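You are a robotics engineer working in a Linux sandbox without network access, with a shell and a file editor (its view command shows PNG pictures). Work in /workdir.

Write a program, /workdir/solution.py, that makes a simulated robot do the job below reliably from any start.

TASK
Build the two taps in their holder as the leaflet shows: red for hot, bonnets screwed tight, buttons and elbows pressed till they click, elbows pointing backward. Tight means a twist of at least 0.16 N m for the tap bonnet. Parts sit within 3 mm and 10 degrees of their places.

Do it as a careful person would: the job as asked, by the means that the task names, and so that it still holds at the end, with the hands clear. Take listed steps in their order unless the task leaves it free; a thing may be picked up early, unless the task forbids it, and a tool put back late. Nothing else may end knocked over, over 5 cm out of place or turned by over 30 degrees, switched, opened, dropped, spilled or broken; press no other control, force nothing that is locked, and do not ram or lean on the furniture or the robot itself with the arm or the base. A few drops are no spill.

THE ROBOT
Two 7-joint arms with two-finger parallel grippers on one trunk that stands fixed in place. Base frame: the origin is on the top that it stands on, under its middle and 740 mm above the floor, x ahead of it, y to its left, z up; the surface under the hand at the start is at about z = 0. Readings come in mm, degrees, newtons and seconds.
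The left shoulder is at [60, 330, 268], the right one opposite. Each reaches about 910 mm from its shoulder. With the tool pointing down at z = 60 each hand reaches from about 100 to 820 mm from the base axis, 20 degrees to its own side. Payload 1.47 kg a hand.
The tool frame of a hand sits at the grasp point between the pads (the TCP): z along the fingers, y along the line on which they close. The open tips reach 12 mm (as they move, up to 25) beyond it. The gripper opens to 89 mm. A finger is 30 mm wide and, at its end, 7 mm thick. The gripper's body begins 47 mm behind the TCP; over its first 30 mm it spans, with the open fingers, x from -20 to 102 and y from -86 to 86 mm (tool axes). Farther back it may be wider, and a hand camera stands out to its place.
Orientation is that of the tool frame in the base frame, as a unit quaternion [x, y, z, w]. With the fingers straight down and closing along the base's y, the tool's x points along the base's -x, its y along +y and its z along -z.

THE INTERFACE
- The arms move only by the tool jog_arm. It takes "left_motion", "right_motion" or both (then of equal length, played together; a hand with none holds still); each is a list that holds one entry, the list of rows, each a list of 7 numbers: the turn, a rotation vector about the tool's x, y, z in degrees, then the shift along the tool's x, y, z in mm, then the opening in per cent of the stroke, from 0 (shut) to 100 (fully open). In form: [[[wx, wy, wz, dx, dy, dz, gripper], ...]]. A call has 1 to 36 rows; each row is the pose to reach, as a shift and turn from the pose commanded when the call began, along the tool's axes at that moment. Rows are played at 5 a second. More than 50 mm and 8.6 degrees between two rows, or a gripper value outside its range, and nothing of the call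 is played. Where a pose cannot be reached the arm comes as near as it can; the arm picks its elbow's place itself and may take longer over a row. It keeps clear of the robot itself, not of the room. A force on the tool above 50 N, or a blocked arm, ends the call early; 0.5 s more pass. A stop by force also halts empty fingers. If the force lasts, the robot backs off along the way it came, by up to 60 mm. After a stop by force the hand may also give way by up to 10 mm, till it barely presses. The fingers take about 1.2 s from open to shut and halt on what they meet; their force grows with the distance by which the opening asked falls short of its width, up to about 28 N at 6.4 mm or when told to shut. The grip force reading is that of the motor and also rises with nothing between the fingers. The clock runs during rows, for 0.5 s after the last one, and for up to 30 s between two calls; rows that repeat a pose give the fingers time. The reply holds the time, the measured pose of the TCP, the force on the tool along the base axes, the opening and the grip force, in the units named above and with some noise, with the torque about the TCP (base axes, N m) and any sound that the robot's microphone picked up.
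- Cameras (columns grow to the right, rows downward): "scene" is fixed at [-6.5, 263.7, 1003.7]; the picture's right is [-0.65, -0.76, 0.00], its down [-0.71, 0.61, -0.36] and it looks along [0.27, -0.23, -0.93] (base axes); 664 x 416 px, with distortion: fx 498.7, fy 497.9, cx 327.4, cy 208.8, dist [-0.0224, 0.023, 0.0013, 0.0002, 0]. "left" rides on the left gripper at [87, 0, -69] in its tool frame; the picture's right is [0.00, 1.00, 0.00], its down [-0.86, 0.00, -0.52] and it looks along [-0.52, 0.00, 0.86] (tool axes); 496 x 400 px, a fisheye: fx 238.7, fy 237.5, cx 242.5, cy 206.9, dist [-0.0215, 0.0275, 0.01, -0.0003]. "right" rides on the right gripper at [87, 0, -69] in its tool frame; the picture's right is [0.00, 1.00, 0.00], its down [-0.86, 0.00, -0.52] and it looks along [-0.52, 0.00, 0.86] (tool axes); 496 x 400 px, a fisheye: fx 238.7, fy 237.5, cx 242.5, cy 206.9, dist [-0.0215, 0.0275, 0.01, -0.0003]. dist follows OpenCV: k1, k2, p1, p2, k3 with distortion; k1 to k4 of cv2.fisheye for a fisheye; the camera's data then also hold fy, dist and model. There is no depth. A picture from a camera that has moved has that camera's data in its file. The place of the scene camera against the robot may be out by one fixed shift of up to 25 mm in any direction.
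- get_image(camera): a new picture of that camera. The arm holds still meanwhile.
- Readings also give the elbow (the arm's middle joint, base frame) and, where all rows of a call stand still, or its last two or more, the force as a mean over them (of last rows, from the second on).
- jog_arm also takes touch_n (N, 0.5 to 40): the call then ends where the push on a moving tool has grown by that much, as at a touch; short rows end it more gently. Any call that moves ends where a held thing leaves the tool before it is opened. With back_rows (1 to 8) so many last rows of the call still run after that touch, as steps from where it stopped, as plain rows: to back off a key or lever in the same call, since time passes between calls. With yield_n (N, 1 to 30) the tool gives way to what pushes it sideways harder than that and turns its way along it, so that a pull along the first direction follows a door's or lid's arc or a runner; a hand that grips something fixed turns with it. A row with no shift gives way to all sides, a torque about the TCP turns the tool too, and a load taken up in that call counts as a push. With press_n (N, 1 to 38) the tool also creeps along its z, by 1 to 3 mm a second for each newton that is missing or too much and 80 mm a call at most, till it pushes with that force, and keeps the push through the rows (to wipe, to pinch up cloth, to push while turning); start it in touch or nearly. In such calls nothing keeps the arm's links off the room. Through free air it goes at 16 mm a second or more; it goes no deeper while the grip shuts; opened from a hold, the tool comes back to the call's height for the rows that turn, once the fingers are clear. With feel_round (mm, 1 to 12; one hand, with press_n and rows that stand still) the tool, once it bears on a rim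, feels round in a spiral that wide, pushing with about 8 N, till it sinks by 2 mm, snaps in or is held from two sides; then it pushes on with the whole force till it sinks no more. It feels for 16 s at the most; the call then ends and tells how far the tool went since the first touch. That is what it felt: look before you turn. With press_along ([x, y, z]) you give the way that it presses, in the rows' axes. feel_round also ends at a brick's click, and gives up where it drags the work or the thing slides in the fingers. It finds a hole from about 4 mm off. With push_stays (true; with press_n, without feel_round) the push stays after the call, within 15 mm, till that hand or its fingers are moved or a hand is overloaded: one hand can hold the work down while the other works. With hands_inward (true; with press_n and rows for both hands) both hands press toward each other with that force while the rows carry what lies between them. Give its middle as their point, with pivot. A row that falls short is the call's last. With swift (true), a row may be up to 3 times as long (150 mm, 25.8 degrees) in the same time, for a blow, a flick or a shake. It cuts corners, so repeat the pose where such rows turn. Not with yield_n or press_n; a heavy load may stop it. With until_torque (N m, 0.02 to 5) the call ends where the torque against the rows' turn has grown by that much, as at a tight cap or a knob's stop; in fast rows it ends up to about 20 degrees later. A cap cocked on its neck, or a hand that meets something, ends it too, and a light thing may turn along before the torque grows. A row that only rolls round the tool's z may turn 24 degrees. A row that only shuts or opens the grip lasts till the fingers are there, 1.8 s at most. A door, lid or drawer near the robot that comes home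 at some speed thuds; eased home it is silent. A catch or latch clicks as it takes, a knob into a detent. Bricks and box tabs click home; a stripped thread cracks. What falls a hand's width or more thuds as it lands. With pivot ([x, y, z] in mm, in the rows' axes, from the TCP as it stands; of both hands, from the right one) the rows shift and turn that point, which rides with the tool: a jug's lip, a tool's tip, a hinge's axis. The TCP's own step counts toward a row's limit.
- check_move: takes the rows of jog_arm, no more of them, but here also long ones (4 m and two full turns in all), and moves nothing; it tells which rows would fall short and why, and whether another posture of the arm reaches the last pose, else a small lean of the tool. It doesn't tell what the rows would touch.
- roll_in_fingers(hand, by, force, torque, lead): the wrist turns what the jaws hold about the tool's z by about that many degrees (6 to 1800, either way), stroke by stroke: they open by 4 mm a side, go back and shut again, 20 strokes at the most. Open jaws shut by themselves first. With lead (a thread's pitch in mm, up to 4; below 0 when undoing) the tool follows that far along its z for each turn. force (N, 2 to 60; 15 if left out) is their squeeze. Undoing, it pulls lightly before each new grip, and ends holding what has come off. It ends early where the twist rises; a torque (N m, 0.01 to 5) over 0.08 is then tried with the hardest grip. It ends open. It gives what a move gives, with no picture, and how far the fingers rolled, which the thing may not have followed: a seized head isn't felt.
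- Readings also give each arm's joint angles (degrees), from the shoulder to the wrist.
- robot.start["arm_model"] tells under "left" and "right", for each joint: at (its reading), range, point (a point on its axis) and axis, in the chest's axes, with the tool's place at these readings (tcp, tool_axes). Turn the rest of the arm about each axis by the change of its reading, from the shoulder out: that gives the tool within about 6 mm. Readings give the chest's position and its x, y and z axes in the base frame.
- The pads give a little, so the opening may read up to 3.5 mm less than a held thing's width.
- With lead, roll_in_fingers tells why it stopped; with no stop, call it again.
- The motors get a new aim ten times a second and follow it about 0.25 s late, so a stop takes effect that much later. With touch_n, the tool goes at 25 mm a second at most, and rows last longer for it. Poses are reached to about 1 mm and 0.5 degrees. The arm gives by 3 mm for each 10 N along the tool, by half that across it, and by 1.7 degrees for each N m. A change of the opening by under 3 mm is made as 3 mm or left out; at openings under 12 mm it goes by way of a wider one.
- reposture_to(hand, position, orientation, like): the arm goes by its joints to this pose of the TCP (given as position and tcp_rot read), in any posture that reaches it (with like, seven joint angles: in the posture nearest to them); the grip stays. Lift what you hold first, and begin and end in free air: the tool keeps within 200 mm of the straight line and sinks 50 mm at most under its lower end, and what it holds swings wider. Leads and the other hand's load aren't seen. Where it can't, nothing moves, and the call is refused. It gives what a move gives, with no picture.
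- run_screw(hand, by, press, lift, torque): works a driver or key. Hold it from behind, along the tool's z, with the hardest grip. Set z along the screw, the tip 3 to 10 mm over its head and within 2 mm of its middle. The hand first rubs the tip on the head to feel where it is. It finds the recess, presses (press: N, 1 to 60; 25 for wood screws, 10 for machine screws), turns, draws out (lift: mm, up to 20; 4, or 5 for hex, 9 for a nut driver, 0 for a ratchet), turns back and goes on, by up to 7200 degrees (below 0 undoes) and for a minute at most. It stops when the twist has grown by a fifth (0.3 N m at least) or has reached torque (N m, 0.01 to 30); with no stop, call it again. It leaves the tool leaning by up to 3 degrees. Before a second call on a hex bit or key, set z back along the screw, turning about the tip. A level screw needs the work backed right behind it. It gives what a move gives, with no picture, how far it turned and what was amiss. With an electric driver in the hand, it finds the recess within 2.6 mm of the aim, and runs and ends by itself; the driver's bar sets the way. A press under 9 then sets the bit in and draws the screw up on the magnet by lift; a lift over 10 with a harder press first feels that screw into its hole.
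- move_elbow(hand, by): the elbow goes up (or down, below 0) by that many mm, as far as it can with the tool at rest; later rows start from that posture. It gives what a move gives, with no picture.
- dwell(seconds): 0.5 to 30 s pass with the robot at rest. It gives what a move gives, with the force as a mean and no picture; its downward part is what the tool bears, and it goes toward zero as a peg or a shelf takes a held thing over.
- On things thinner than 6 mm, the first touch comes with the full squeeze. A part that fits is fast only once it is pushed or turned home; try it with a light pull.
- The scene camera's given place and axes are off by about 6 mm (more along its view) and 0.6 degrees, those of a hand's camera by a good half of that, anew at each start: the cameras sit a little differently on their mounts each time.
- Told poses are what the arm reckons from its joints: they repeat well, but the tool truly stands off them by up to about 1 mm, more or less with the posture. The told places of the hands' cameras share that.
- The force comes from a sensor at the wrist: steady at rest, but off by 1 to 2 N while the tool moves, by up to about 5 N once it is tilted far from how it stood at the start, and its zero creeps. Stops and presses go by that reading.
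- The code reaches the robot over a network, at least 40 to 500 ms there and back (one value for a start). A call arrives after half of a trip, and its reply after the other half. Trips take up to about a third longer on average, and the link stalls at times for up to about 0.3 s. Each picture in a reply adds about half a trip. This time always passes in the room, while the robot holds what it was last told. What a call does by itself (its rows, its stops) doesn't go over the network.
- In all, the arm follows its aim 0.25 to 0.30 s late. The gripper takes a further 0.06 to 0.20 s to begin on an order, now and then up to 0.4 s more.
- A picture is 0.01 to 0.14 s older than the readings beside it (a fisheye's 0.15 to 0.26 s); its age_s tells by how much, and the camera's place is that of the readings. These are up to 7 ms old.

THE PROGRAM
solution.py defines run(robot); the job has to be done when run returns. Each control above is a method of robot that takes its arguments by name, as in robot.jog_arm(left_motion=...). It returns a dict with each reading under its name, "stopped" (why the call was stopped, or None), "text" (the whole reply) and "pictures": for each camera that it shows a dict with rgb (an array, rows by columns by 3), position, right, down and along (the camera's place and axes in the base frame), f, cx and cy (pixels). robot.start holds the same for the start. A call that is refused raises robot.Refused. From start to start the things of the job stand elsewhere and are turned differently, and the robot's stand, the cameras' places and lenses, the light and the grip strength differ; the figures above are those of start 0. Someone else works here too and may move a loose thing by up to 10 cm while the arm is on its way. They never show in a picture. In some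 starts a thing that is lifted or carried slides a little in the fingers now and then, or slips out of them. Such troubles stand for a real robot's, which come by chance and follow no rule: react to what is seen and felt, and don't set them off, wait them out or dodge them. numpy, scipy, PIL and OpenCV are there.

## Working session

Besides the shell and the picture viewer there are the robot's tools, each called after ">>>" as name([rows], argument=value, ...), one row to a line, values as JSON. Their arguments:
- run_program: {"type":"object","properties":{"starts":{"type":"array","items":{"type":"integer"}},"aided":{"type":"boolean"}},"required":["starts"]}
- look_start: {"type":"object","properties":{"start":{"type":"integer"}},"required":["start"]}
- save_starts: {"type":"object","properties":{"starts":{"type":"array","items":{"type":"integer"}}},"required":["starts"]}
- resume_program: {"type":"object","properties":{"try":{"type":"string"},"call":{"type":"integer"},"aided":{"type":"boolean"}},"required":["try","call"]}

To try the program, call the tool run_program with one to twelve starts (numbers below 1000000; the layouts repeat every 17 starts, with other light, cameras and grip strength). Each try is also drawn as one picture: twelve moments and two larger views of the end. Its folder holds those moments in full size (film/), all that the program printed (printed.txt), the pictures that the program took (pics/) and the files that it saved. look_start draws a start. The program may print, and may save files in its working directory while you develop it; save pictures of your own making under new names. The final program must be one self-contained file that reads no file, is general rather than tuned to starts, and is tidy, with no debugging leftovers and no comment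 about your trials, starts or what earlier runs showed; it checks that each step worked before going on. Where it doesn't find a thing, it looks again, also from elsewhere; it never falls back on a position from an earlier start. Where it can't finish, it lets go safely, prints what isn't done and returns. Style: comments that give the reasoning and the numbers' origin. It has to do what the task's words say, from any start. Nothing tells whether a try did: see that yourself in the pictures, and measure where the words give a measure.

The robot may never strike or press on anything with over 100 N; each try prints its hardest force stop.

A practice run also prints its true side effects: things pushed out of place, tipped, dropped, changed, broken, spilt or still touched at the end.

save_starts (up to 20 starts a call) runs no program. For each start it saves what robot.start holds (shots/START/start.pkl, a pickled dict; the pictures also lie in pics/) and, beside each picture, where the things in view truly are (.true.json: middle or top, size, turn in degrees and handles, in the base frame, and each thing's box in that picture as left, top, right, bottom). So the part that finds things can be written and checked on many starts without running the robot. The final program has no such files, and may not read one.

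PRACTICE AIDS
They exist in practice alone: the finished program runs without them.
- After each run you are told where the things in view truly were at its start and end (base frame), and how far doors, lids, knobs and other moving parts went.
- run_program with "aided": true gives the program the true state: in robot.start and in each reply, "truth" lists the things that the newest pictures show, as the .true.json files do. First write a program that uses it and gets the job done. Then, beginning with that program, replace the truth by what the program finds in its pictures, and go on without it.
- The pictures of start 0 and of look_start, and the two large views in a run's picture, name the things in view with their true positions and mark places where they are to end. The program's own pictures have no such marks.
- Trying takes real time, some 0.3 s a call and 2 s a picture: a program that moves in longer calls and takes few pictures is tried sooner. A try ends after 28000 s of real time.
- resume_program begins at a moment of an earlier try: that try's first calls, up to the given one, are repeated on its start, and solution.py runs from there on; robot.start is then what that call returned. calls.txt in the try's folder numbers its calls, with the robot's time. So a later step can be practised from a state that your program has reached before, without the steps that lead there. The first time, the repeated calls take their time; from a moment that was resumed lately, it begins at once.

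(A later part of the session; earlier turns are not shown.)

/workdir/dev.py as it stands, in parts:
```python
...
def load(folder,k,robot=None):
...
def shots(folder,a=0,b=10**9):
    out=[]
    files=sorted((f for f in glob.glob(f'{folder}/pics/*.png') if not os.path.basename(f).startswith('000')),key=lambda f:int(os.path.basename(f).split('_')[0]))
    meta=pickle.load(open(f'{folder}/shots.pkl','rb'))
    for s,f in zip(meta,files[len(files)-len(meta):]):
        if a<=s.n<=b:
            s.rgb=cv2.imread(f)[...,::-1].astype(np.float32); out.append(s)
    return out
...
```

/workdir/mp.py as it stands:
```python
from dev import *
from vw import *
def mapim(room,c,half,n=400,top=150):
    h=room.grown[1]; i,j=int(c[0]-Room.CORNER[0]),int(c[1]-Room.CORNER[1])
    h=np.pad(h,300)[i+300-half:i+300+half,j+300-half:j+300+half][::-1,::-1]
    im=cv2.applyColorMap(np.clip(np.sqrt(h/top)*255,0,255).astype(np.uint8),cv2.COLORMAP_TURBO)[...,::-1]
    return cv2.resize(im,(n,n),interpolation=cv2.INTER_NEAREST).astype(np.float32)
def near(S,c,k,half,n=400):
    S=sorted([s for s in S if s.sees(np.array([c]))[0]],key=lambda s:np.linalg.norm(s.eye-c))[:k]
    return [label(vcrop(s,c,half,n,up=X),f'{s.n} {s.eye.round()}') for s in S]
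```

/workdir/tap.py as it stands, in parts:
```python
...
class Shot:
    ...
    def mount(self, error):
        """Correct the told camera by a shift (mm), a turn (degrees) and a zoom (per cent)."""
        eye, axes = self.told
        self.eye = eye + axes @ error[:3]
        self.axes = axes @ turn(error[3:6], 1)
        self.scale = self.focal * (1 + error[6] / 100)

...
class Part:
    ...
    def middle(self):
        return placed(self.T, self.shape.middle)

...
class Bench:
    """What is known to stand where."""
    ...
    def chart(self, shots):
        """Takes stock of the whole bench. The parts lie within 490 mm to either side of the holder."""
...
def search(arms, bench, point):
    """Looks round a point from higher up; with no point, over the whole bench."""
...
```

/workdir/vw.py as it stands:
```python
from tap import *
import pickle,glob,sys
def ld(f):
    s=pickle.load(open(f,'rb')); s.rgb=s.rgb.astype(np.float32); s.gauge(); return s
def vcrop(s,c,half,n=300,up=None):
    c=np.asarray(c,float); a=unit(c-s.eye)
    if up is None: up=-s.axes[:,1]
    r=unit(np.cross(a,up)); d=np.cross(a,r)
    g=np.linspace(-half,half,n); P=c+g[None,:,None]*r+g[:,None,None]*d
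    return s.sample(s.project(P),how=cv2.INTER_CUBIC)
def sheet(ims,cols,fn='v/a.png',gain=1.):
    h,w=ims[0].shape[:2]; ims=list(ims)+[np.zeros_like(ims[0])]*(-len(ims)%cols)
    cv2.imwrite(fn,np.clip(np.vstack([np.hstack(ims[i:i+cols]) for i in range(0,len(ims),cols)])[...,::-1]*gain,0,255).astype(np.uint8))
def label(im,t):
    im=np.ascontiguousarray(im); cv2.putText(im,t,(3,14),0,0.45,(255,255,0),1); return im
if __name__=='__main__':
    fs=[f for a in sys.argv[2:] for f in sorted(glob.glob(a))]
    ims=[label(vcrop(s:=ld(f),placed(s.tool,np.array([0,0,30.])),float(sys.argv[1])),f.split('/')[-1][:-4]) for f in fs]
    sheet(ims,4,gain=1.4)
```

```bash
cd /workdir && cat t8.py | cut -c1-220
```

```text
# kinematic dry run of travels with a fake robot
import tap
from tap import *
import pickle,sys,time
from t3 import setup
class Fake:
    class Refused(Exception): pass
    def __init__(s,arms): s.arms={a.side:a for a in arms}; s.q={a.side:a.q for a in arms}; s.w={a.side:0 for a in arms}; s.n=0; s.t=0; s.rep=0; s.qs=[]
    def reply(s):
        r={'stopped':None}
        for k,a in s.arms.items():
            T=a.forward(s.q[k][None])[0][0]
            r.update({k+'_tcp_rot':Rotation.from_matrix(T[:3,:3]).as_quat(),k+'_position':T[:3,3],k+'_joint angles':s.q[k],k+'_grip_width':s.w[k],k+'_contact_force':[0,0,0]})
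        s.n+=1; return r
    def reposture_to(s,hand,position,orientation,like):
        s.t+=.8+np.abs(s.q[hand]-like).max()/50; s.q[hand]=np.array(like); s.rep+=1; s.qs.append(like); return s.reply()
    def dwell(s,seconds): s.t+=seconds; return s.reply()
    def jog_arm(s,**k):
        side='left' if 'left_motion' in k else 'right'; a=s.arms[side]; rows=k[side+'_motion'][0]; r=rows[-1]
        T=a.aim@pose(turn(r[:3],1),r[3:6]); q,ok=a.inverse(T[None],s.q[side][2])
        if ok[0]: s.q[side]=q[0]
        s.w[side]=r[6]*.888; s.t+=.7+.2*len(rows); return s.reply()
Arm.look=lambda s:1
import os
if os.environ.get('V'):
    w=Arm.way
    def way(s,goal,room,points,cruise,barred):
        r=w(s,goal,room,points,cruise,barred)
        if r is None:
            np.set_printoptions(precision=0,suppress=True,linewidth=200)
            print('NOWAY',s.side,s.q,goal,s.clearance(np.array([s.q,goal]),room,points))
            q=np.linspace(s.q,goal,20); P=s.forward(q)[0]; print(' gap',s.gap(P,q,room),'\n hand',room.elbowroom(placed(P,points),8),'\n low',placed(P,points)[...,2].min(1))
        return r
    Arm.way=way
for st in map(int,sys.argv[1:]):
    B,arms=setup(st); H=B.holder; out=[]; t0=time.time(); F=Fake(arms); tw=0
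    for a in arms: a.robot=F; a.opening=a.width=0.
    for sp in sorted(B.specks,key=lambda s:-s.score)[:max(0,2-sum(p.kind=='spring' for p in B.loose))]: B.specks.remove(sp); B.loose.append(sp)
    for kind,col in STEPS:
        c=B.candidates(kind,col)
        if not c: continue
        p=c[0]; seat=H@pose(p=(POST*(kind=='elbow'),SIDES.get(col,0)*SPACING,0))
        P=plan(p,seat,arms,B); t1=time.time()
        if P.arm is not None:
            arm,g=P.arm,P.grip
            try:
                n=len(look_round(arm,B,p.middle,160,4,g.pick[:3,:3]))
                if n<4: out.append(f'{kind} {arm.side} views{n} {p.middle.round()}')
                arm.travel(standing_off(g.pick),B.room(),g.open); arm.move(g.pick); arm.fingers(0); arm.width=g.width
                B.forget(p); room=B.room(); load=placed(g.held,p.shape.cloud[::7])
                if P.stop is None:
                    S=best_seating(arm,g,seat,room,arm.q)[1]; S[2,3]=SEATS[kind][0]+15
                else: S=shifted(P.stop,15*Z)
                arm.travel(g.tool_for(S),room,0.,load)
                n=len(look_round(arm,B,seat[:3,3]+60*Z,150,3,arm.pose[:3,:3]))
                if n<3: out.append(f'seat {kind} {arm.side} views{n}')
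            except Trouble as e: out.append(f'TROUBLE {kind} {e}')
        else: out.append('noplan '+kind)
        tw+=time.time()-t1
        B.forget(p); B.fitted.append(Part(kind,p.colour,shifted(seat,HOME[kind]*Z)))
    qs=np.array(F.qs)
    print(st,'%.0fs travel cpu %.0f'%(time.time()-t0,tw),'rep',F.rep,'t',round(F.t),qs.min(0).round(),qs.max(0).round(),' | '.join(out),flush=True)
```

```bash
cd /workdir && (timeout 550 python3 t8.py 104 106 112 2>&1 | tail -5 | cut -c1-400) & (cd /workdir; timeout 550 python3 t8.py 105 109 115 2>&1 | tail -5 | cut -c1-400); wait
```

```text
                 ~~~~~~~~~~^^^^^^^^^^^^^^
  File "/workdir/tap.py", line 1230, in room
    clouds = self.fixed + self.clutter + self.rails + self.pegs
                                                      ^^^^^^^^^
AttributeError: 'Bench' object has no attribute 'pegs'
                 ~~~~~~~~~~^^^^^^^^^^^^^^
  File "/workdir/tap.py", line 1230, in room
    clouds = self.fixed + self.clutter + self.rails + self.pegs
                                                      ^^^^^^^^^
AttributeError: 'Bench' object has no attribute 'pegs'
```

```bash
cd /workdir && cat > chart.py <<'EOF'
from mp import *
for fo in sys.argv[1:]:
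    n,job=load(fo,0); S=shots(fo,0,n)
    for a in job.arms:
        for s in S:
            if s.side==a.side: s.mount(a.mount); s.cast=a.cast
    S=[s for s in S if abs(s.tool[2,3]-210)<3]
    b=Bench(job.arms); b.holder=job.bench.holder; t=time.time(); b.chart(S)
    print(fo[-3:],len(S),f'{time.time()-t:.0f}s',len(b.loose),[(p.middle.round().tolist(),round(float(p.score),2),'lie' if abs(p.T[2,2])<.5 else '') for p in b.loose if p.kind=='spring'],[(s.middle[:2].round().tolist(),round(float(s.score),2)) for s in sorted(b.specks,key=lambda s:-s.score)[:4]],[p.kind for p in b.loose if p.T[2,2]<-.5],flush=True)
EOF
(python3 chart.py runs/030_start1{36,38,39,40,42,46} &  python3 chart.py runs/030_start1{37,47,48,50,51,52}; wait) 2>&1 | cut -c1-330
```

```text
137 33 14s 15 [([405.0, 38.0, 6.0], 0.32, ''), ([424.0, 110.0, 6.0], 0.3, '')] [([304.0, 284.0], 0.0), ([304.0, 224.0], 0.0)] []
136 33 17s 15 [([257.0, 196.0, 12.0], 0.51, ''), ([285.0, 367.0, 12.0], 0.53, '')] [([592.0, 280.0], 0.34), ([596.0, 294.0], 0.24), ([222.0, 224.0], 0.0), ([222.0, 284.0], 0.0)] []
147 33 14s 15 [([379.0, 314.0, 12.0], 0.56, ''), ([409.0, 84.0, 6.0], 0.33, '')] [([270.0, 306.0], 0.0), ([266.0, 246.0], 0.0)] []
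138 33 14s 14 [([320.0, 322.0, 12.0], 0.57, '')] [([298.0, 390.0], 0.61), ([298.0, 398.0], 0.59), ([188.0, -160.0], 0.27), ([64.0, 246.0], 0.21)] []
139 33 13s 15 [([255.0, 281.0, 12.0], 0.47, ''), ([355.0, -99.0, 6.0], 0.3, '')] [([140.0, -133.0], 0.22), ([322.0, 287.0], 0.0), ([320.0, 225.0], 0.0)] []
148 34 16s 15 [([372.0, 378.0, 6.0], 0.31, ''), ([373.0, -124.0, 6.0], 0.32, '')] [([270.0, 235.0], 0.0), ([270.0, 175.0], 0.0)] []
150 33 13s 15 [([335.0, 256.0, 12.0], 0.55, ''), ([298.0, -228.0, 6.0], 0.36, '')] [([320.0, 186.0], 0.0), ([320.0, 124.0], 0.0)] []
140 33 17s 14 [([285.0, 457.0, 6.0], 0.35, '')] [([490.0, 299.0], 0.68), ([158.0, -271.0], 0.27), ([256.0, 319.0], 0.0), ([262.0, 261.0], 0.0)] []
151 29 13s 13 [] [([488.0, 120.0], 0.65), ([562.0, 76.0], 0.5), ([188.0, -698.0], 0.3), ([320.0, -16.0], 0.0)] []
142 33 14s 13 [] [([122.0, 132.0], 0.52), ([108.0, 88.0], 0.5), ([476.0, 84.0], 0.18), ([342.0, 174.0], 0.0)] []
152 33 13s 13 [] [([440.0, 329.0], 0.62), ([154.0, 227.0], 0.5), ([320.0, 123.0], 0.0), ([320.0, 183.0], 0.0)] []
146 33 16s 14 [([342.0, 100.0, 6.0], 0.46, '')] [([118.0, 101.0], 0.56), ([8.0, 73.0], 0.22), ([270.0, 287.0], 0.0), ([270.0, 227.0], 0.0)] []
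```

>>> run_program(starts=[136,138,139,140,141,143,144,145,148,149,150,151], aided=true)

```text
start 136: the program ran to its end; ended at 2569 s after 1468 calls; force stops 0; side effects: none; picture: runs/034_start136/film.png
truly, at the start (base frame, mm): tap block middle [203.0, -344.0, 28.0], turned 94.0 degrees; valve seal middle [216.0, 341.0, 12.0], turned 96.0 degrees; red plunger middle [99.0, 248.0, 6.0], turned -95.0 degrees; spring middle [286.0, 367.0, 13.0], turned 94.0 degrees; brass washer middle [275.0, 285.0, 16.0], turned -90.0 degrees; valve seal middle [275.0, -133.0, 6.0], turned 34.0 degrees; blue plunger middle [318.0, 146.0, 23.0], turned 180.0 degrees; spring middle [257.0, 195.0, 13.0], turned 178.0 degrees; brass washer middle [275.0, 225.0, 16.0], turned -90.0 degrees; tap bonnet middle [311.0, -78.0, 12.0], turned -127.0 degrees; red push button middle [171.0, 428.0, 7.0], turned -128.0 degrees; red hose elbow middle [29.0, -223.0, 8.0], turned 50.0 degrees; tap bonnet middle [305.0, 97.0, 12.0], turned -52.0 degrees; blue push button middle [94.0, 98.0, 7.0], turned -105.0 degrees; blue hose elbow middle [409.0, -289.0, 8.0], turned 11.0 degrees; tap leaflet middle [511.0, 26.0, 133.0], turned -87.0 degrees
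truly, at the end (base frame, mm): tap block middle [220.0, 29.0, 38.0], turned -90.0 degrees; tap bonnet middle [198.0, -12.0, 68.0], turned -112.0 degrees; red push button middle [198.0, 71.0, 95.0], turned 155.0 degrees; red hose elbow middle [256.0, 72.0, 64.0], turned -88.0 degrees; tap bonnet middle [198.0, 72.0, 68.0], turned -76.0 degrees; blue push button middle [198.0, -12.0, 95.0], turned -119.0 degrees; blue hose elbow middle [256.0, -12.0, 64.0], turned -86.0 degrees; filter housing middle [263.0, 492.0, 58.0], turned -90.0 degrees; filter housing middle [358.0, 492.0, 58.0], turned -90.0 degrees; filter housing middle [168.0, 492.0, 58.0], turned -90.0 degrees; black cartridge middle [308.0, 582.0, 35.0], turned -90.0 degrees; green cartridge middle [233.0, 582.0, 35.0], turned -90.0 degrees; white cartridge middle [158.0, 582.0, 35.0], turned -90.0 degrees; flow knob middle [333.0, 647.0, 8.0], turned -90.0 degrees; box of labels middle [533.0, 525.0, 28.0], turned -87.0 degrees; parts board middle [248.0, 285.0, 7.0], turned -90.0 degrees
The red tap's elbow: it slipped out of the fingers.
The red tap's elbow: it slipped out of the fingers.
Both taps are built.

start 138: the program ran to its end; ended at 2439 s after 1400 calls; force stops 0; side effects: none; picture: runs/034_start138/film.png
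truly, at the start (base frame, mm): tap block middle [176.0, -136.0, 28.0], turned 108.0 degrees; valve seal middle [202.0, 184.0, 6.0], turned -103.0 degrees; red plunger middle [89.0, 232.0, 23.0], turned -114.0 degrees; spring middle [321.0, 321.0, 13.0], turned 69.0 degrees; brass washer middle [375.0, 285.0, 16.0], turned -90.0 degrees; valve seal middle [416.0, 212.0, 12.0], turned -103.0 degrees; blue plunger middle [132.0, 92.0, 23.0], turned -48.0 degrees; spring middle [301.0, 395.0, 6.0], turned 6.0 degrees; brass washer middle [375.0, 225.0, 16.0], turned -90.0 degrees; tap bonnet middle [397.0, -197.0, 12.0], turned 127.0 degrees; red push button middle [510.0, 262.0, 7.0], turned -34.0 degrees; red hose elbow middle [316.0, -160.0, 8.0], turned 163.0 degrees; tap bonnet middle [246.0, -324.0, 12.0], turned -154.0 degrees; blue push button middle [363.0, 418.0, 7.0], turned 170.0 degrees; blue hose elbow middle [413.0, -14.0, 8.0], turned 44.0 degrees; tap leaflet middle [614.0, -28.0, 133.0], turned -88.0 degrees
truly, at the end (base frame, mm): tap block middle [320.0, 31.0, 38.0], turned -90.0 degrees; red plunger middle [298.0, 72.0, 73.0], turned -98.0 degrees; tap bonnet middle [298.0, 73.0, 68.0], turned 152.0 degrees; red push button middle [298.0, 72.0, 95.0], turned -79.0 degrees; red hose elbow middle [356.0, 73.0, 64.0], turned -90.0 degrees; tap bonnet middle [298.0, -11.0, 68.0], turned -122.0 degrees; blue push button middle [298.0, -12.0, 95.0], turned 139.0 degrees; blue hose elbow middle [356.0, -11.0, 64.0], turned -88.0 degrees; filter housing middle [268.0, 492.0, 58.0], turned -90.0 degrees; filter housing middle [363.0, 492.0, 58.0], turned -90.0 degrees; green cartridge middle [333.0, 582.0, 35.0], turned -90.0 degrees; filter housing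 middle [458.0, 492.0, 58.0], turned -90.0 degrees; black cartridge middle [408.0, 582.0, 35.0], turned -90.0 degrees; flow knob middle [433.0, 647.0, 8.0], turned -90.0 degrees; filter base middle [308.0, 810.0, 29.0], turned -90.0 degrees; parts board middle [348.0, 285.0, 7.0], turned -90.0 degrees
The red tap's seal: it is no longer where it was seen.
Both taps are built.

start 139: the program ran to its end; ended at 1987 s after 1240 calls; force stops 0; side effects: none; picture: runs/034_start139/film.png
truly, at the start (base frame, mm): tap block middle [201.0, -121.0, 28.0], turned 179.0 degrees; valve seal middle [161.0, 312.0, 6.0], turned 104.0 degrees; red plunger middle [431.0, 327.0, 29.0], turned -31.0 degrees; spring middle [256.0, 279.0, 13.0], turned -71.0 degrees; brass washer middle [375.0, 285.0, 16.0], turned -90.0 degrees; valve seal middle [427.0, 47.0, 6.0], turned -100.0 degrees; blue plunger middle [145.0, 86.0, 23.0], turned 102.0 degrees; spring middle [354.0, -100.0, 7.0], turned -178.0 degrees; brass washer middle [375.0, 225.0, 16.0], turned -90.0 degrees; tap bonnet middle [363.0, -170.0, 12.0], turned 49.0 degrees; red push button middle [369.0, 179.0, 10.0], turned 44.0 degrees; red hose elbow middle [471.0, -276.0, 8.0], turned -119.0 degrees; tap bonnet middle [536.0, -218.0, 12.0], turned 5.0 degrees; blue push button middle [483.0, 301.0, 7.0], turned 72.0 degrees; blue hose elbow middle [401.0, -349.0, 8.0], turned -137.0 degrees; tap leaflet middle [603.0, 38.0, 133.0], turned -85.0 degrees
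truly, at the end (base frame, mm): tap block middle [320.0, 30.0, 38.0], turned -90.0 degrees; tap bonnet middle [298.0, 72.0, 68.0], turned 83.0 degrees; red push button middle [298.0, 71.0, 95.0], turned 61.0 degrees; red hose elbow middle [356.0, 72.0, 64.0], turned -91.0 degrees; tap bonnet middle [298.0, -12.0, 68.0], turned 50.0 degrees; blue push button middle [298.0, -12.0, 95.0], turned 14.0 degrees; blue hose elbow middle [356.0, -13.0, 64.0], turned -92.0 degrees; filter housing middle [268.0, 492.0, 58.0], turned -90.0 degrees; filter housing middle [363.0, 492.0, 58.0], turned -90.0 degrees; white cartridge middle [258.0, 582.0, 35.0], turned -90.0 degrees; green cartridge middle [333.0, 582.0, 35.0], turned -90.0 degrees; filter housing middle [458.0, 492.0, 58.0], turned -90.0 degrees; black cartridge middle [408.0, 582.0, 35.0], turned -90.0 degrees; flow knob middle [433.0, 647.0, 8.0], turned -90.0 degrees; check valve middle [433.0, 700.0, 9.0], turned -90.0 degrees; filter base middle [308.0, 810.0, 29.0], turned -90.0 degrees
The blue tap's seal: it is no longer where it was seen.
Both taps are built.

start 140: the program ran to its end; ended at 2010 s after 1360 calls; force stops 0; side effects: none; picture: runs/034_start140/film.png
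truly, at the start (base frame, mm): tap block middle [195.0, -229.0, 28.0], turned 56.0 degrees; red plunger middle [570.0, 296.0, 23.0], turned 97.0 degrees; spring middle [491.0, 295.0, 7.0], turned 32.0 degrees; brass washer middle [311.0, 324.0, 16.0], turned -84.0 degrees; valve seal middle [131.0, 92.0, 6.0], turned -120.0 degrees; blue plunger middle [403.0, 169.0, 23.0], turned -147.0 degrees; spring middle [287.0, 457.0, 7.0], turned 65.0 degrees; brass washer middle [317.0, 265.0, 16.0], turned -84.0 degrees; tap bonnet middle [76.0, 65.0, 12.0], turned 64.0 degrees; red push button middle [73.0, 190.0, 7.0], turned -140.0 degrees; red hose elbow middle [389.0, 35.0, 8.0], turned -121.0 degrees; tap bonnet middle [283.0, -23.0, 12.0], turned -29.0 degrees; blue push button middle [226.0, 268.0, 13.0], turned 29.0 degrees; blue hose elbow middle [120.0, -14.0, 8.0], turned -164.0 degrees; tap leaflet middle [558.0, 28.0, 133.0], turned -93.0 degrees; box of gloves middle [583.0, 365.0, 28.0], turned -89.0 degrees
truly, at the end (base frame, mm): tap block middle [270.0, 80.0, 38.0], turned -91.0 degrees; tap bonnet middle [248.0, 38.0, 68.0], turned 46.0 degrees; red push button middle [249.0, 121.0, 95.0], turned -111.0 degrees; red hose elbow middle [306.0, 121.0, 64.0], turned -91.0 degrees; tap bonnet middle [248.0, 122.0, 68.0], turned -18.0 degrees; blue push button middle [248.0, 38.0, 95.0], turned 15.0 degrees; blue hose elbow middle [306.0, 37.0, 64.0], turned -91.0 degrees; filter housing middle [313.0, 542.0, 58.0], turned -90.0 degrees; filter housing middle [218.0, 542.0, 58.0], turned -90.0 degrees; filter housing middle [408.0, 542.0, 58.0], turned -90.0 degrees; green cartridge middle [283.0, 632.0, 35.0], turned -90.0 degrees; white cartridge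 middle [208.0, 632.0, 35.0], turned -90.0 degrees; black cartridge middle [358.0, 632.0, 35.0], turned -90.0 degrees; flow knob middle [383.0, 697.0, 8.0], turned -90.0 degrees; parts board middle [284.0, 321.0, 7.0], turned -84.0 degrees; box of labels middle [583.0, 575.0, 28.0], turned -87.0 degrees
The red tap's seal: no way was found to take it to its place.
The red tap's spring: it is no longer where it was seen.
Both taps are built.

start 141: the program ran to its end; ended at 2359 s after 1501 calls; force stops 0; side effects: none; picture: runs/034_start141/film.png
truly, at the start (base frame, mm): tap block middle [402.0, -325.0, 28.0], turned 75.0 degrees; valve seal middle [426.0, 136.0, 6.0], turned -66.0 degrees; red plunger middle [212.0, 79.0, 23.0], turned 58.0 degrees; spring middle [441.0, 219.0, 13.0], turned -130.0 degrees; brass washer middle [375.0, 285.0, 16.0], turned -90.0 degrees; valve seal middle [215.0, 2.0, 6.0], turned 161.0 degrees; blue plunger middle [486.0, 406.0, 23.0], turned 3.0 degrees; spring middle [403.0, 422.0, 7.0], turned -3.0 degrees; brass washer middle [375.0, 225.0, 16.0], turned -90.0 degrees; tap bonnet middle [150.0, 37.0, 12.0], turned -44.0 degrees; red push button middle [288.0, 173.0, 7.0], turned -68.0 degrees; red hose elbow middle [119.0, -163.0, 8.0], turned 84.0 degrees; tap bonnet middle [289.0, -191.0, 12.0], turned 138.0 degrees; blue push button middle [164.0, 277.0, 7.0], turned 107.0 degrees; blue hose elbow middle [404.0, -30.0, 8.0], turned 149.0 degrees; parts board middle [348.0, 285.0, 7.0], turned -90.0 degrees
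truly, at the end (base frame, mm): tap block middle [320.0, 31.0, 38.0], turned -90.0 degrees; tap bonnet middle [298.0, -11.0, 68.0], turned -27.0 degrees; red push button middle [298.0, 72.0, 95.0], turned -83.0 degrees; red hose elbow middle [356.0, 73.0, 64.0], turned -91.0 degrees; tap bonnet middle [298.0, 73.0, 68.0], turned 155.0 degrees; blue push button middle [299.0, -12.0, 95.0], turned 77.0 degrees; blue hose elbow middle [356.0, -11.0, 64.0], turned -90.0 degrees; filter housing middle [268.0, 492.0, 58.0], turned -90.0 degrees; filter housing middle [363.0, 492.0, 58.0], turned -90.0 degrees; white cartridge middle [258.0, 582.0, 35.0], turned -90.0 degrees; green cartridge middle [333.0, 582.0, 35.0], turned -90.0 degrees; filter housing middle [458.0, 492.0, 58.0], turned -90.0 degrees; black cartridge middle [408.0, 582.0, 35.0], turned -90.0 degrees; flow knob middle [433.0, 647.0, 8.0], turned -90.0 degrees; check valve middle [433.0, 700.0, 9.0], turned -90.0 degrees; filter base middle [308.0, 810.0, 29.0], turned -90.0 degrees
The blue tap's seal: it slipped out of the fingers.
The red tap's elbow: it slipped out of the fingers.
Both taps are built.

start 143: the program ran to its end; ended at 1963 s after 1357 calls; force stops 0; side effects: none; picture: runs/034_start143/film.png
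truly, at the start (base frame, mm): tap block middle [386.0, -120.0, 28.0], turned -104.0 degrees; valve seal middle [438.0, 118.0, 6.0], turned -48.0 degrees; red plunger middle [506.0, 373.0, 23.0], turned 96.0 degrees; spring middle [193.0, 235.0, 7.0], turned -64.0 degrees; brass washer middle [375.0, 285.0, 16.0], turned -90.0 degrees; valve seal middle [284.0, -110.0, 6.0], turned -34.0 degrees; blue plunger middle [345.0, 415.0, 23.0], turned -144.0 degrees; spring middle [220.0, 101.0, 7.0], turned -17.0 degrees; brass washer middle [375.0, 225.0, 16.0], turned -90.0 degrees; tap bonnet middle [577.0, -319.0, 12.0], turned 111.0 degrees; red push button middle [179.0, 174.0, 7.0], turned 165.0 degrees; red hose elbow middle [289.0, -210.0, 8.0], turned -2.0 degrees; tap bonnet middle [311.0, -403.0, 12.0], turned 176.0 degrees; blue push button middle [249.0, 358.0, 13.0], turned -167.0 degrees; blue hose elbow middle [462.0, -352.0, 8.0], turned 86.0 degrees; tap leaflet middle [601.0, -30.0, 133.0], turned -96.0 degrees
truly, at the end (base frame, mm): tap block middle [320.0, 31.0, 38.0], turned -90.0 degrees; red plunger middle [298.0, 73.0, 73.0], turned 36.0 degrees; tap bonnet middle [298.0, -11.0, 68.0], turned -158.0 degrees; red push button middle [298.0, 73.0, 95.0], turned 150.0 degrees; red hose elbow middle [356.0, 72.0, 64.0], turned -92.0 degrees; tap bonnet middle [298.0, 73.0, 68.0], turned -114.0 degrees; blue push button middle [298.0, -11.0, 95.0], turned -179.0 degrees; blue hose elbow middle [356.0, -11.0, 64.0], turned -89.0 degrees; filter housing middle [268.0, 492.0, 58.0], turned -90.0 degrees; filter housing middle [363.0, 492.0, 58.0], turned -90.0 degrees; filter housing middle [458.0, 492.0, 58.0], turned -90.0 degrees; parts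 board middle [348.0, 285.0, 7.0], turned -90.0 degrees
The blue tap's elbow: it slipped out of the fingers.
Both taps are built.

start 144: the program ran to its end; ended at 2117 s after 1432 calls; force stops 0; side effects: none; picture: runs/034_start144/film.png
truly, at the start (base frame, mm): tap block middle [342.0, -110.0, 28.0], turned -165.0 degrees; valve seal middle [430.0, 26.0, 6.0], turned -160.0 degrees; red plunger middle [405.0, 428.0, 23.0], turned -152.0 degrees; spring middle [317.0, 207.0, 13.0], turned 58.0 degrees; brass washer middle [366.0, 278.0, 16.0], turned -92.0 degrees; valve seal middle [437.0, 291.0, 12.0], turned -66.0 degrees; blue plunger middle [197.0, 160.0, 23.0], turned 70.0 degrees; spring middle [337.0, 340.0, 13.0], turned -135.0 degrees; brass washer middle [365.0, 218.0, 16.0], turned -92.0 degrees; tap bonnet middle [249.0, -256.0, 12.0], turned 121.0 degrees; red push button middle [467.0, 95.0, 7.0], turned -20.0 degrees; red hose elbow middle [506.0, -258.0, 8.0], turned 70.0 degrees; tap bonnet middle [428.0, -238.0, 12.0], turned -103.0 degrees; blue push button middle [295.0, 388.0, 7.0], turned -90.0 degrees; blue hose elbow middle [338.0, -267.0, 8.0], turned -79.0 degrees; tap leaflet middle [613.0, 27.0, 133.0], turned -87.0 degrees
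truly, at the end (base frame, mm): tap block middle [320.0, 31.0, 38.0], turned -90.0 degrees; tap bonnet middle [298.0, 73.0, 68.0], turned 155.0 degrees; red push button middle [298.0, 72.0, 95.0], turned -35.0 degrees; red hose elbow middle [356.0, 73.0, 64.0], turned -90.0 degrees; tap bonnet middle [298.0, -11.0, 68.0], turned -56.0 degrees; blue push button middle [298.0, -12.0, 95.0], turned -121.0 degrees; blue hose elbow middle [356.0, -11.0, 64.0], turned -87.0 degrees; filter housing middle [268.0, 492.0, 58.0], turned -90.0 degrees; filter housing middle [363.0, 492.0, 58.0], turned -90.0 degrees; white cartridge middle [258.0, 582.0, 35.0], turned -90.0 degrees; green cartridge middle [333.0, 582.0, 35.0], turned -90.0 degrees; filter housing middle [458.0, 492.0, 58.0], turned -90.0 degrees; black cartridge middle [408.0, 582.0, 35.0], turned -90.0 degrees; flow knob middle [433.0, 647.0, 8.0], turned -90.0 degrees; check valve middle [433.0, 700.0, 9.0], turned -90.0 degrees; filter base middle [308.0, 810.0, 29.0], turned -90.0 degrees
Both taps are built.

start 145: the program ran to its end; ended at 2033 s after 1323 calls; force stops 0; side effects: none; picture: runs/034_start145/film.png
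truly, at the start (base frame, mm): tap block middle [193.0, -71.0, 28.0], turned -7.0 degrees; valve seal middle [421.0, 101.0, 6.0], turned 75.0 degrees; red plunger middle [210.0, 273.0, 23.0], turned 88.0 degrees; spring middle [73.0, 189.0, 7.0], turned 158.0 degrees; brass washer middle [375.0, 385.0, 16.0], turned -90.0 degrees; valve seal middle [399.0, 471.0, 12.0], turned -118.0 degrees; blue plunger middle [239.0, 192.0, 23.0], turned 96.0 degrees; spring middle [435.0, 145.0, 7.0], turned -98.0 degrees; brass washer middle [375.0, 325.0, 16.0], turned -90.0 degrees; tap bonnet middle [362.0, -99.0, 12.0], turned -15.0 degrees; red push button middle [442.0, 220.0, 7.0], turned -177.0 degrees; red hose elbow middle [385.0, -10.0, 8.0], turned -75.0 degrees; tap bonnet middle [213.0, -203.0, 12.0], turned 74.0 degrees; blue push button middle [487.0, 467.0, 7.0], turned 124.0 degrees; blue hose elbow middle [225.0, 87.0, 8.0], turned 31.0 degrees; tap leaflet middle [595.0, 98.0, 133.0], turned -88.0 degrees
truly, at the end (base frame, mm): tap block middle [320.0, 130.0, 38.0], turned -90.0 degrees; tap bonnet middle [297.0, 172.0, 68.0], turned 17.0 degrees; red push button middle [298.0, 172.0, 95.0], turned 167.0 degrees; red hose elbow middle [355.0, 173.0, 64.0], turned -88.0 degrees; tap bonnet middle [297.0, 88.0, 68.0], turned 103.0 degrees; blue push button middle [298.0, 88.0, 95.0], turned 63.0 degrees; blue hose elbow middle [355.0, 89.0, 64.0], turned -87.0 degrees; filter housing middle [268.0, 592.0, 58.0], turned -90.0 degrees; filter housing middle [458.0, 592.0, 58.0], turned -90.0 degrees; parts board middle [348.0, 385.0, 7.0], turned -90.0 degrees
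The blue tap's seal: it is no longer where it was seen.
Both taps are built.

start 148: the program ran to its end; ended at 2173 s after 1319 calls; force stops 0; side effects: none; picture: runs/034_start148/film.png
truly, at the start (base frame, mm): tap block middle [324.0, -265.0, 28.0], turned -71.0 degrees; valve seal middle [362.0, 226.0, 12.0], turned -66.0 degrees; red plunger middle [164.0, 186.0, 23.0], turned -175.0 degrees; spring middle [372.0, 377.0, 7.0], turned -176.0 degrees; brass washer middle [325.0, 235.0, 16.0], turned -90.0 degrees; valve seal middle [183.0, 368.0, 6.0], turned 149.0 degrees; blue plunger middle [238.0, 363.0, 23.0], turned -78.0 degrees; spring middle [374.0, -125.0, 7.0], turned 74.0 degrees; brass washer middle [325.0, 175.0, 16.0], turned -90.0 degrees; tap bonnet middle [361.0, 41.0, 12.0], turned 127.0 degrees; red push button middle [126.0, 25.0, 7.0], turned -54.0 degrees; red hose elbow middle [330.0, -50.0, 11.0], turned 42.0 degrees; tap bonnet middle [454.0, -405.0, 12.0], turned -129.0 degrees; blue push button middle [34.0, 134.0, 7.0], turned 129.0 degrees; blue hose elbow middle [411.0, -84.0, 8.0], turned -159.0 degrees; tap leaflet middle [566.0, -62.0, 133.0], turned -85.0 degrees
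truly, at the end (base frame, mm): tap block middle [270.0, -20.0, 38.0], turned -90.0 degrees; tap bonnet middle [248.0, 22.0, 68.0], turned 114.0 degrees; red push button middle [249.0, 21.0, 95.0], turned -39.0 degrees; red hose elbow middle [306.0, 21.0, 64.0], turned -89.0 degrees; tap bonnet middle [248.0, -62.0, 68.0], turned -44.0 degrees; blue push button middle [248.0, -62.0, 95.0], turned 84.0 degrees; blue hose elbow middle [306.0, -63.0, 64.0], turned -91.0 degrees; filter housing middle [313.0, 442.0, 58.0], turned -90.0 degrees; filter housing middle [218.0, 442.0, 58.0], turned -90.0 degrees; green cartridge middle [283.0, 532.0, 35.0], turned -90.0 degrees; white cartridge middle [208.0, 532.0, 35.0], turned -90.0 degrees; black cartridge middle [358.0, 532.0, 35.0], turned -90.0 degrees; filter housing middle [408.0, 442.0, 58.0], turned -90.0 degrees; flow knob middle [383.0, 597.0, 8.0], turned -90.0 degrees; check valve middle [383.0, 650.0, 9.0], turned -90.0 degrees; filter base middle [258.0, 760.0, 29.0], turned -90.0 degrees
The red tap's elbow: it slipped out of the fingers.
Both taps are built.

start 149: the program ran to its end; ended at 1899 s after 1167 calls; force stops 0; side effects: none; picture: runs/034_start149/film.png
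truly, at the start (base frame, mm): tap block middle [118.0, -195.0, 28.0], turned 20.0 degrees; valve seal middle [172.0, -27.0, 6.0], turned 17.0 degrees; red plunger middle [94.0, 225.0, 23.0], turned -4.0 degrees; spring middle [303.0, 134.0, 13.0], turned -153.0 degrees; brass washer middle [375.0, 185.0, 16.0], turned -90.0 degrees; valve seal middle [497.0, 159.0, 6.0], turned 80.0 degrees; blue plunger middle [423.0, -59.0, 23.0], turned 129.0 degrees; brass washer middle [375.0, 125.0, 16.0], turned -90.0 degrees; tap bonnet middle [413.0, -181.0, 12.0], turned 78.0 degrees; red push button middle [199.0, 205.0, 7.0], turned 101.0 degrees; red hose elbow middle [531.0, -435.0, 8.0], turned 93.0 degrees; tap bonnet middle [217.0, -434.0, 12.0], turned 43.0 degrees; blue push button middle [365.0, 63.0, 7.0], turned 119.0 degrees; blue hose elbow middle [447.0, -301.0, 8.0], turned 179.0 degrees; tap leaflet middle [621.0, -80.0, 133.0], turned -89.0 degrees; box of gloves middle [633.0, 215.0, 28.0], turned -89.0 degrees
truly, at the end (base frame, mm): tap block middle [320.0, -70.0, 38.0], turned -90.0 degrees; tap bonnet middle [298.0, -28.0, 68.0], turned 109.0 degrees; red push button middle [298.0, -29.0, 95.0], turned 101.0 degrees; red hose elbow middle [356.0, -28.0, 64.0], turned -90.0 degrees; tap bonnet middle [298.0, -112.0, 68.0], turned 122.0 degrees; blue push button middle [298.0, -113.0, 95.0], turned 103.0 degrees; blue hose elbow middle [356.0, -113.0, 64.0], turned -90.0 degrees; white cartridge middle [258.0, 482.0, 35.0], turned -90.0 degrees; filter housing middle [268.0, 392.0, 58.0], turned -90.0 degrees; green cartridge middle [333.0, 482.0, 35.0], turned -90.0 degrees; filter housing middle [363.0, 392.0, 58.0], turned -90.0 degrees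; black cartridge middle [408.0, 482.0, 35.0], turned -90.0 degrees; filter housing middle [458.0, 392.0, 58.0], turned -90.0 degrees; filter base middle [308.0, 710.0, 29.0], turned -90.0 degrees; flow knob middle [433.0, 547.0, 8.0], turned -90.0 degrees; check valve middle [433.0, 600.0, 9.0], turned -90.0 degrees
Both taps are built.

start 150: the program ran to its end; ended at 1630 s after 1161 calls; force stops 0; side effects: none; picture: runs/034_start150/film.png
truly, at the start (base frame, mm): tap block middle [194.0, -370.0, 28.0], turned 90.0 degrees; valve seal middle [235.0, -72.0, 6.0], turned -75.0 degrees; red plunger middle [468.0, -110.0, 23.0], turned 138.0 degrees; spring middle [336.0, 256.0, 13.0], turned 108.0 degrees; brass washer middle [375.0, 185.0, 16.0], turned -90.0 degrees; valve seal middle [215.0, -163.0, 6.0], turned 100.0 degrees; blue plunger middle [273.0, 320.0, 23.0], turned -42.0 degrees; spring middle [299.0, -228.0, 7.0], turned 58.0 degrees; brass washer middle [375.0, 125.0, 16.0], turned -90.0 degrees; tap bonnet middle [173.0, -249.0, 12.0], turned 28.0 degrees; red push button middle [337.0, 75.0, 7.0], turned 111.0 degrees; red hose elbow middle [378.0, -463.0, 8.0], turned 160.0 degrees; tap bonnet middle [154.0, -51.0, 12.0], turned 131.0 degrees; blue push button middle [162.0, 107.0, 7.0], turned -42.0 degrees; blue hose elbow middle [389.0, -133.0, 8.0], turned 175.0 degrees; parts board middle [348.0, 185.0, 7.0], turned -90.0 degrees
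truly, at the end (base frame, mm): tap block middle [320.0, -70.0, 38.0], turned -90.0 degrees; blue plunger middle [298.0, -112.0, 73.0], turned -71.0 degrees; tap bonnet middle [298.0, -112.0, 68.0], turned 43.0 degrees; red push button middle [299.0, -29.0, 95.0], turned 94.0 degrees; red hose elbow middle [356.0, -28.0, 64.0], turned -89.0 degrees; tap bonnet middle [298.0, -28.0, 68.0], turned 113.0 degrees; blue push button middle [298.0, -112.0, 95.0], turned -73.0 degrees; blue hose elbow middle [356.0, -112.0, 64.0], turned -90.0 degrees; white cartridge middle [258.0, 482.0, 35.0], turned -90.0 degrees; filter housing middle [268.0, 392.0, 58.0], turned -90.0 degrees; green cartridge middle [333.0, 482.0, 35.0], turned -90.0 degrees; filter housing middle [363.0, 392.0, 58.0], turned -90.0 degrees; black cartridge middle [408.0, 482.0, 35.0], turned -90.0 degrees; filter housing middle [458.0, 392.0, 58.0], turned -90.0 degrees; filter base middle [308.0, 710.0, 29.0], turned -90.0 degrees; flow knob middle [433.0, 547.0, 8.0], turned -90.0 degrees
Both taps are built.

start 151: the program ran to its end; ended at 1811 s after 1118 calls; force stops 0; side effects: none; picture: runs/034_start151/film.png
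truly, at the start (base frame, mm): tap block middle [144.0, -625.0, 28.0], turned -62.0 degrees; valve seal middle [165.0, -31.0, 6.0], turned 137.0 degrees; red plunger middle [346.0, 132.0, 23.0], turned -46.0 degrees; spring middle [561.0, 75.0, 7.0], turned -45.0 degrees; brass washer middle [375.0, -15.0, 16.0], turned -90.0 degrees; valve seal middle [79.0, -17.0, 6.0], turned 179.0 degrees; blue plunger middle [424.0, -246.0, 23.0], turned -86.0 degrees; spring middle [489.0, 120.0, 7.0], turned -66.0 degrees; brass washer middle [375.0, -75.0, 16.0], turned -90.0 degrees; tap bonnet middle [462.0, -580.0, 12.0], turned -13.0 degrees; red push button middle [544.0, 32.0, 7.0], turned 155.0 degrees; red hose elbow middle [177.0, -425.0, 8.0], turned -176.0 degrees; tap bonnet middle [454.0, -424.0, 12.0], turned 70.0 degrees; blue push button middle [166.0, 20.0, 7.0], turned 99.0 degrees; blue hose elbow middle [410.0, -311.0, 8.0], turned -130.0 degrees; parts board middle [348.0, -15.0, 7.0], turned -90.0 degrees
truly, at the end (base frame, mm): tap block middle [320.0, -270.0, 38.0], turned -90.0 degrees; tap bonnet middle [298.0, -312.0, 68.0], turned 19.0 degrees; red push button middle [298.0, -228.0, 95.0], turned 80.0 degrees; red hose elbow middle [138.0, -363.0, 9.0], turned -69.0 degrees; tap bonnet middle [298.0, -228.0, 68.0], turned 104.0 degrees; blue push button middle [298.0, -313.0, 95.0], turned 100.0 degrees; blue hose elbow middle [410.0, -311.0, 8.0], turned -130.0 degrees; filter base middle [308.0, 510.0, 29.0], turned -90.0 degrees; top disc middle [433.0, 509.0, 8.0], turned -90.0 degrees; check valve middle [433.0, 400.0, 9.0], turned -90.0 degrees; white cartridge middle [258.0, 282.0, 35.0], turned -90.0 degrees; green cartridge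 middle [333.0, 282.0, 35.0], turned -90.0 degrees; flow knob middle [433.0, 347.0, 8.0], turned -90.0 degrees; black cartridge middle [408.0, 282.0, 35.0], turned -90.0 degrees; filter leaflet middle [632.0, 510.0, 133.0], turned -90.0 degrees; filter housing middle [268.0, 192.0, 58.0], turned -90.0 degrees
The red tap's elbow: it slipped out of the fingers.
The red tap's elbow: no way was found to take it to its place.
The red tap's elbow: no way was found to take it to its place.
The red tap's elbow: no way was found to take it to its place.
The red tap's elbow: no way was found to take it to its place.
The red tap's elbow: no way was found to take it to its place.
Stopped: the red tap's elbow could not be fitted. Not done: elbow (red), elbow (blue)
```

```bash
cd /workdir; cp -r src src_bak5; for s in 136 141 143 148 151; do echo "#$s"; grep -B3 -A2 "left the tool" runs/034_start$s/log.txt | grep -v "TROUBLE\|====" | cut -c1-160; done; grep -h "picked" -A0 runs/034_*/log.txt | grep -E "width (2[01]\.)" | cut -c1-90 | awk '{print $5,$7,$9,$12,$13,$14,$15}' | sort | tr '\n' ';'
```

```text
#136
1072  inspect left elbow [  26.  -225.2   10.1] score 0.74 moved [-1.2 -2.4 -0.9] true-est [0.5 1.1 0.1] tilt 90/90
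1082  picked left lean -20 w 3.5 width 31.9 grip at [ 2.7  4.3 22. ]
1086    * jog_arm stopped in row 4 (left hand): the held thing left the tool; the comman  [0.8, 0.9, 0.8]
1087  let go at [ -11.4 -212.6   56.6] F [0.7 0.9 0.8] w 0.0
1113  search [ 186.7 -183.6   56.3] [('elbow', array([ 405., -290.,   10.])), ('spring', array([136., 303.,   5.])), ('elbow', array([ 187., -226.,   10.]))]
1128  inspect right elbow [ 187.  -226.5   10.1] score 0.58 moved [-0.1 -0.5 -0.6] true-est [ 0.5 -0.6  0.7] tilt 90/90
1137  picked right lean 50 w 4.0 width 20.4 grip at [-11.4   0.   19.4]
1144    * jog_arm stopped in row 1 (right hand): the held thing left the tool; the comma  [-0.4, 0.4, -0.2]
1145  let go at [ 89.8 -79.9  61.4] F [0.  0.9 0. ] w 0.0
#141
 300  inspect left seal [426.  136.8   6. ] score 0.62 moved [ 0.1 -0.2 -0.7] true-est [-0.1 -0.6  0.7] tilt 0/0
 308  picked left lean 0 w 3.7 width 16.8 grip at [-0.4  0.  24.7]
 311    * jog_arm stopped in row 4 (left hand): the held thing left the tool; the comman  [-0.2, 0.4, -0.5]
 312  let go at [63.3 14.3 67.8] F [-0.1  0.5 -0.3] w 0.0
--
1001  inspect right elbow [ 120.8 -168.5   10.1] score 0.70 moved [-2.1  0.6 -1. ] true-est [-0.7 -0.   0.1] tilt 90/90
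1011  picked right lean 50 w 4.0 width 20.4 grip at [-11.2   0.   20.3]
1016    * jog_arm stopped in row 5 (right hand): the held thing left the tool; the comma thud, thud [-1.7, 4.1, 2.3]
1017  let go at [-126.7 -193.1  301.1] F [-1.8  4.   2.1] w 0.0
#143
1113  inspect right elbow [ 461.9 -356.4   10.1] score 0.76 moved [ 0.1  0.3 -0.9] true-est [-0.9 -0.8  0.1] tilt 90/90
1129  inspect left elbow [ 462.  -356.2    9.2] score 0.75 moved [-1.4  0.7  0.4] true-est [ 0.5 -1.5 -0.3] tilt 90/90
1138  picked left lean 50 w 4.0 width 20.4 grip at [-11.4   0.   19.8]
1141    * jog_arm stopped in row 4 (left hand): the held thing left the tool; the comman  [0.0, -0.1, 0.1]
1142  let go at [ 208.5 -358.2   59.1] F [ 0.3 -0.1  0.7] w 0.0
#148
1005  inspect left elbow [334.4 -46.6  10.1] score 0.69 moved [0.2 0.3 0.1] true-est [-0.4 -0.7  0.5] tilt 90/89
1015  picked left lean 0 w 3.9 width 42.0 grip at [-5.8 -9.5 17.7]
1021    * jog_arm stopped in row 4 (left hand): the held thing left the tool; the comman  [0.1, 0.5, -0.1]
1022  let go at [  16.3 -230.7   49.3] F [-0.1  0.4 -0.4] w 0.0
#151
1008  inspect right elbow [ 181.9 -424.8   10.1] score 0.71 moved [ 0.3 -0.4 -0.5] true-est [-0.1 -0.  -0.3] tilt 90/90
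1017  picked right lean 60 w 4.1 width 20.9 grip at [-12.3   0.   19.6]
1024    * jog_arm stopped in row 5 (right hand): the held thing left the tool; the comma  [0.9, 0.0, -0.2]
1025  let go at [ -17.2 -147.9   57.2] F [ 0.7 -0.1 -0.1] w 0.0
-30 3.6 20.9 [ 9.1 0. 21.8];-40 4.4 20.8 [ 0.3 0. 21.3];10 4.6 20.4 [ 7.8 0. 24.1];10 4.6 20.5 [-8.2 0. 24.2] ;40 3.5 20.8 [-9.3 0. 21.8] ;40 3.8 20.3 [-9.5 0. 22. ];40 3.8 20.4 [-9.1 0. 21.7] ;40 3.8 20.4 [-9.3 0. 21.9] ;40 3.8 20.5 [-9.4 0. 21.4] ;40 3.8 20.8 [-8.8 0. 21.9] ;40 3.8 20.8 [-9.2 0. 21.7] ;40 3.8 20.8 [-9.2 0. 21.7] ;40 3.8 20.9 [-9.1 0. 21.7] ;50 3.2 20.4 [-10.8 0. 22.3] ;50 4.0 20.3 [-11.1 0. 20.1] ;50 4.0 20.4 [-10.8 0. 20.2] ;50 4.0 20.4 [-11.1 0. 19.6] ;50 4.0 20.4 [-11.2 0. 20.3] ;50 4.0 20.4 [-11.4 0. 19.4] ;50 4.0 20.4 [-11.4 0. 19.8] ;50 4.0 20.4 [-11.4 0. 20.4] ;50 4.0 20.8 [-11. 0. 19.5] ;60 4.1 20.4 [-11.7 0. 19.3] ;60 4.1 20.4 [-11.8 0. 19.7] ;60 4.1 20.5 [-11.5 0. 19.5] ;60 4.1 20.8 [-11.8 0. 19.5] ;60 4.1 20.8 [-12. 0. 19.8] ;60 4.1 20.8 [-12.4 0. 19.3] ;60 4.1 20.9 [-12.3 0. 19.6] ;
```

```bash
cd /workdir && grep -h -B1 "in hand True" runs/0{29,30,34}_*/log.txt | cut -c1-150; python3 - <<'EOF'
import glob,re,numpy as np
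for f in sorted(glob.glob('/workdir/runs/03[04]_*/log.txt')):
    kind=None; out=[]
    for l in open(f):
        m=re.search(r'==== \d+ (\w+)',l)
        if m: kind=m[1]
        m=re.search(r'in hand.*lean (\S+) true-est \[(.*?)\] tilt (\d+)/(\d+)',l)
        if m:
            v=np.array(m[2].split(),float)
            if np.abs(v).max()>1.9 or abs(int(m[3])-int(m[4]))>3: out.append(f'{kind} lean{m[1]} {v} t{m[3]}')
        if 'left the tool' in l and '*' in l: out.append('SLIP '+kind)
    print(f.split('/')[-2],'; '.join(out))
EOF
```

```text
 350  picked left lean 0 w 5.0 width 5.9 grip at [ 0.4  0.  29.5]
 354  in hand True [-2.6 -0.2] 0.64 w 5.9 lean 0 true-est [-0.4 -0.4  1.6] tilt 0/0
--
 309  picked left lean 30 w 4.6 width 6.0 grip at [ 0.4  0.  29.5]
 313  in hand True [11.1 -0.2] 0.61 w 6.0 lean 30 true-est [  6.3   0.2 -10.3] tilt 0/0
 317  in hand True [3.4 0.3] 0.56 w 6.0 lean 30 true-est [  7.4   0.8 -12.7] tilt 0/0
--
 230  picked left lean -10 w 3.3 width 16.4 grip at [-2.5  0.  26.5]
 234  in hand True [-2.1 -0.1] 0.55 w 16.4 lean -10 true-est [-0.3  0.3  1. ] tilt 1/0
--
 360  picked right lean 0 w 5.0 width 6.0 grip at [ 0.   0.  29.1]
 364  in hand True [-2.5  0.3] 0.56 w 6.0 lean 0 true-est [-1.   0.2  1.8] tilt 0/0
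--
 182  picked left lean 0 w 5.0 width 8.1 grip at [-0.2  0.  19.5]
 187  in hand True [3.1 0.3] 0.41 w 8.1 lean 0 true-est [ 1.7  0.2 -3.4] tilt 0/0
030_start136 
030_start137 button lean70 [-1.5 -0.5 -0.7] t180; SLIP elbow
030_start138 spring lean30 [-4.3 -0.2 -2.4] t90
030_start139 
030_start140 
030_start142 
030_start146 seal lean80 [-0.4 -0.7 -0.5] t180; button lean60 [ 2.1 -0.8 -0.4] t1
030_start147 block lean0 [ 1.7  0.2 -3.4] t0; block lean0 [ 1.4 -0.3 -3.4] t0
030_start148 
030_start150 
030_start151 SLIP washer; SLIP button
030_start152 
034_start136 plunger lean-50 [0.3 0.2 3.3] t5; SLIP elbow; SLIP elbow
034_start138 seal lean0 [-0.1  0.4 -1.8] t6; spring lean-40 [-0.7  0.1 -1.3] t178
034_start139 button lean0 [ 0.7  0.2 -0.9] t4
034_start140 spring lean40 [-0.9 -0.1 -2. ] t0; elbow lean-40 [ 0.5  0.4 -2.3] t1
034_start141 SLIP seal; SLIP elbow
034_start143 SLIP elbow
034_start144 spring lean0 [ 2.1  0.3 -1.4] t1
034_start145 
034_start148 SLIP elbow
034_start149 
034_start150 
034_start151 bonnet lean0 [ 0.1  0.1 -2. ] t0; SLIP elbow
```

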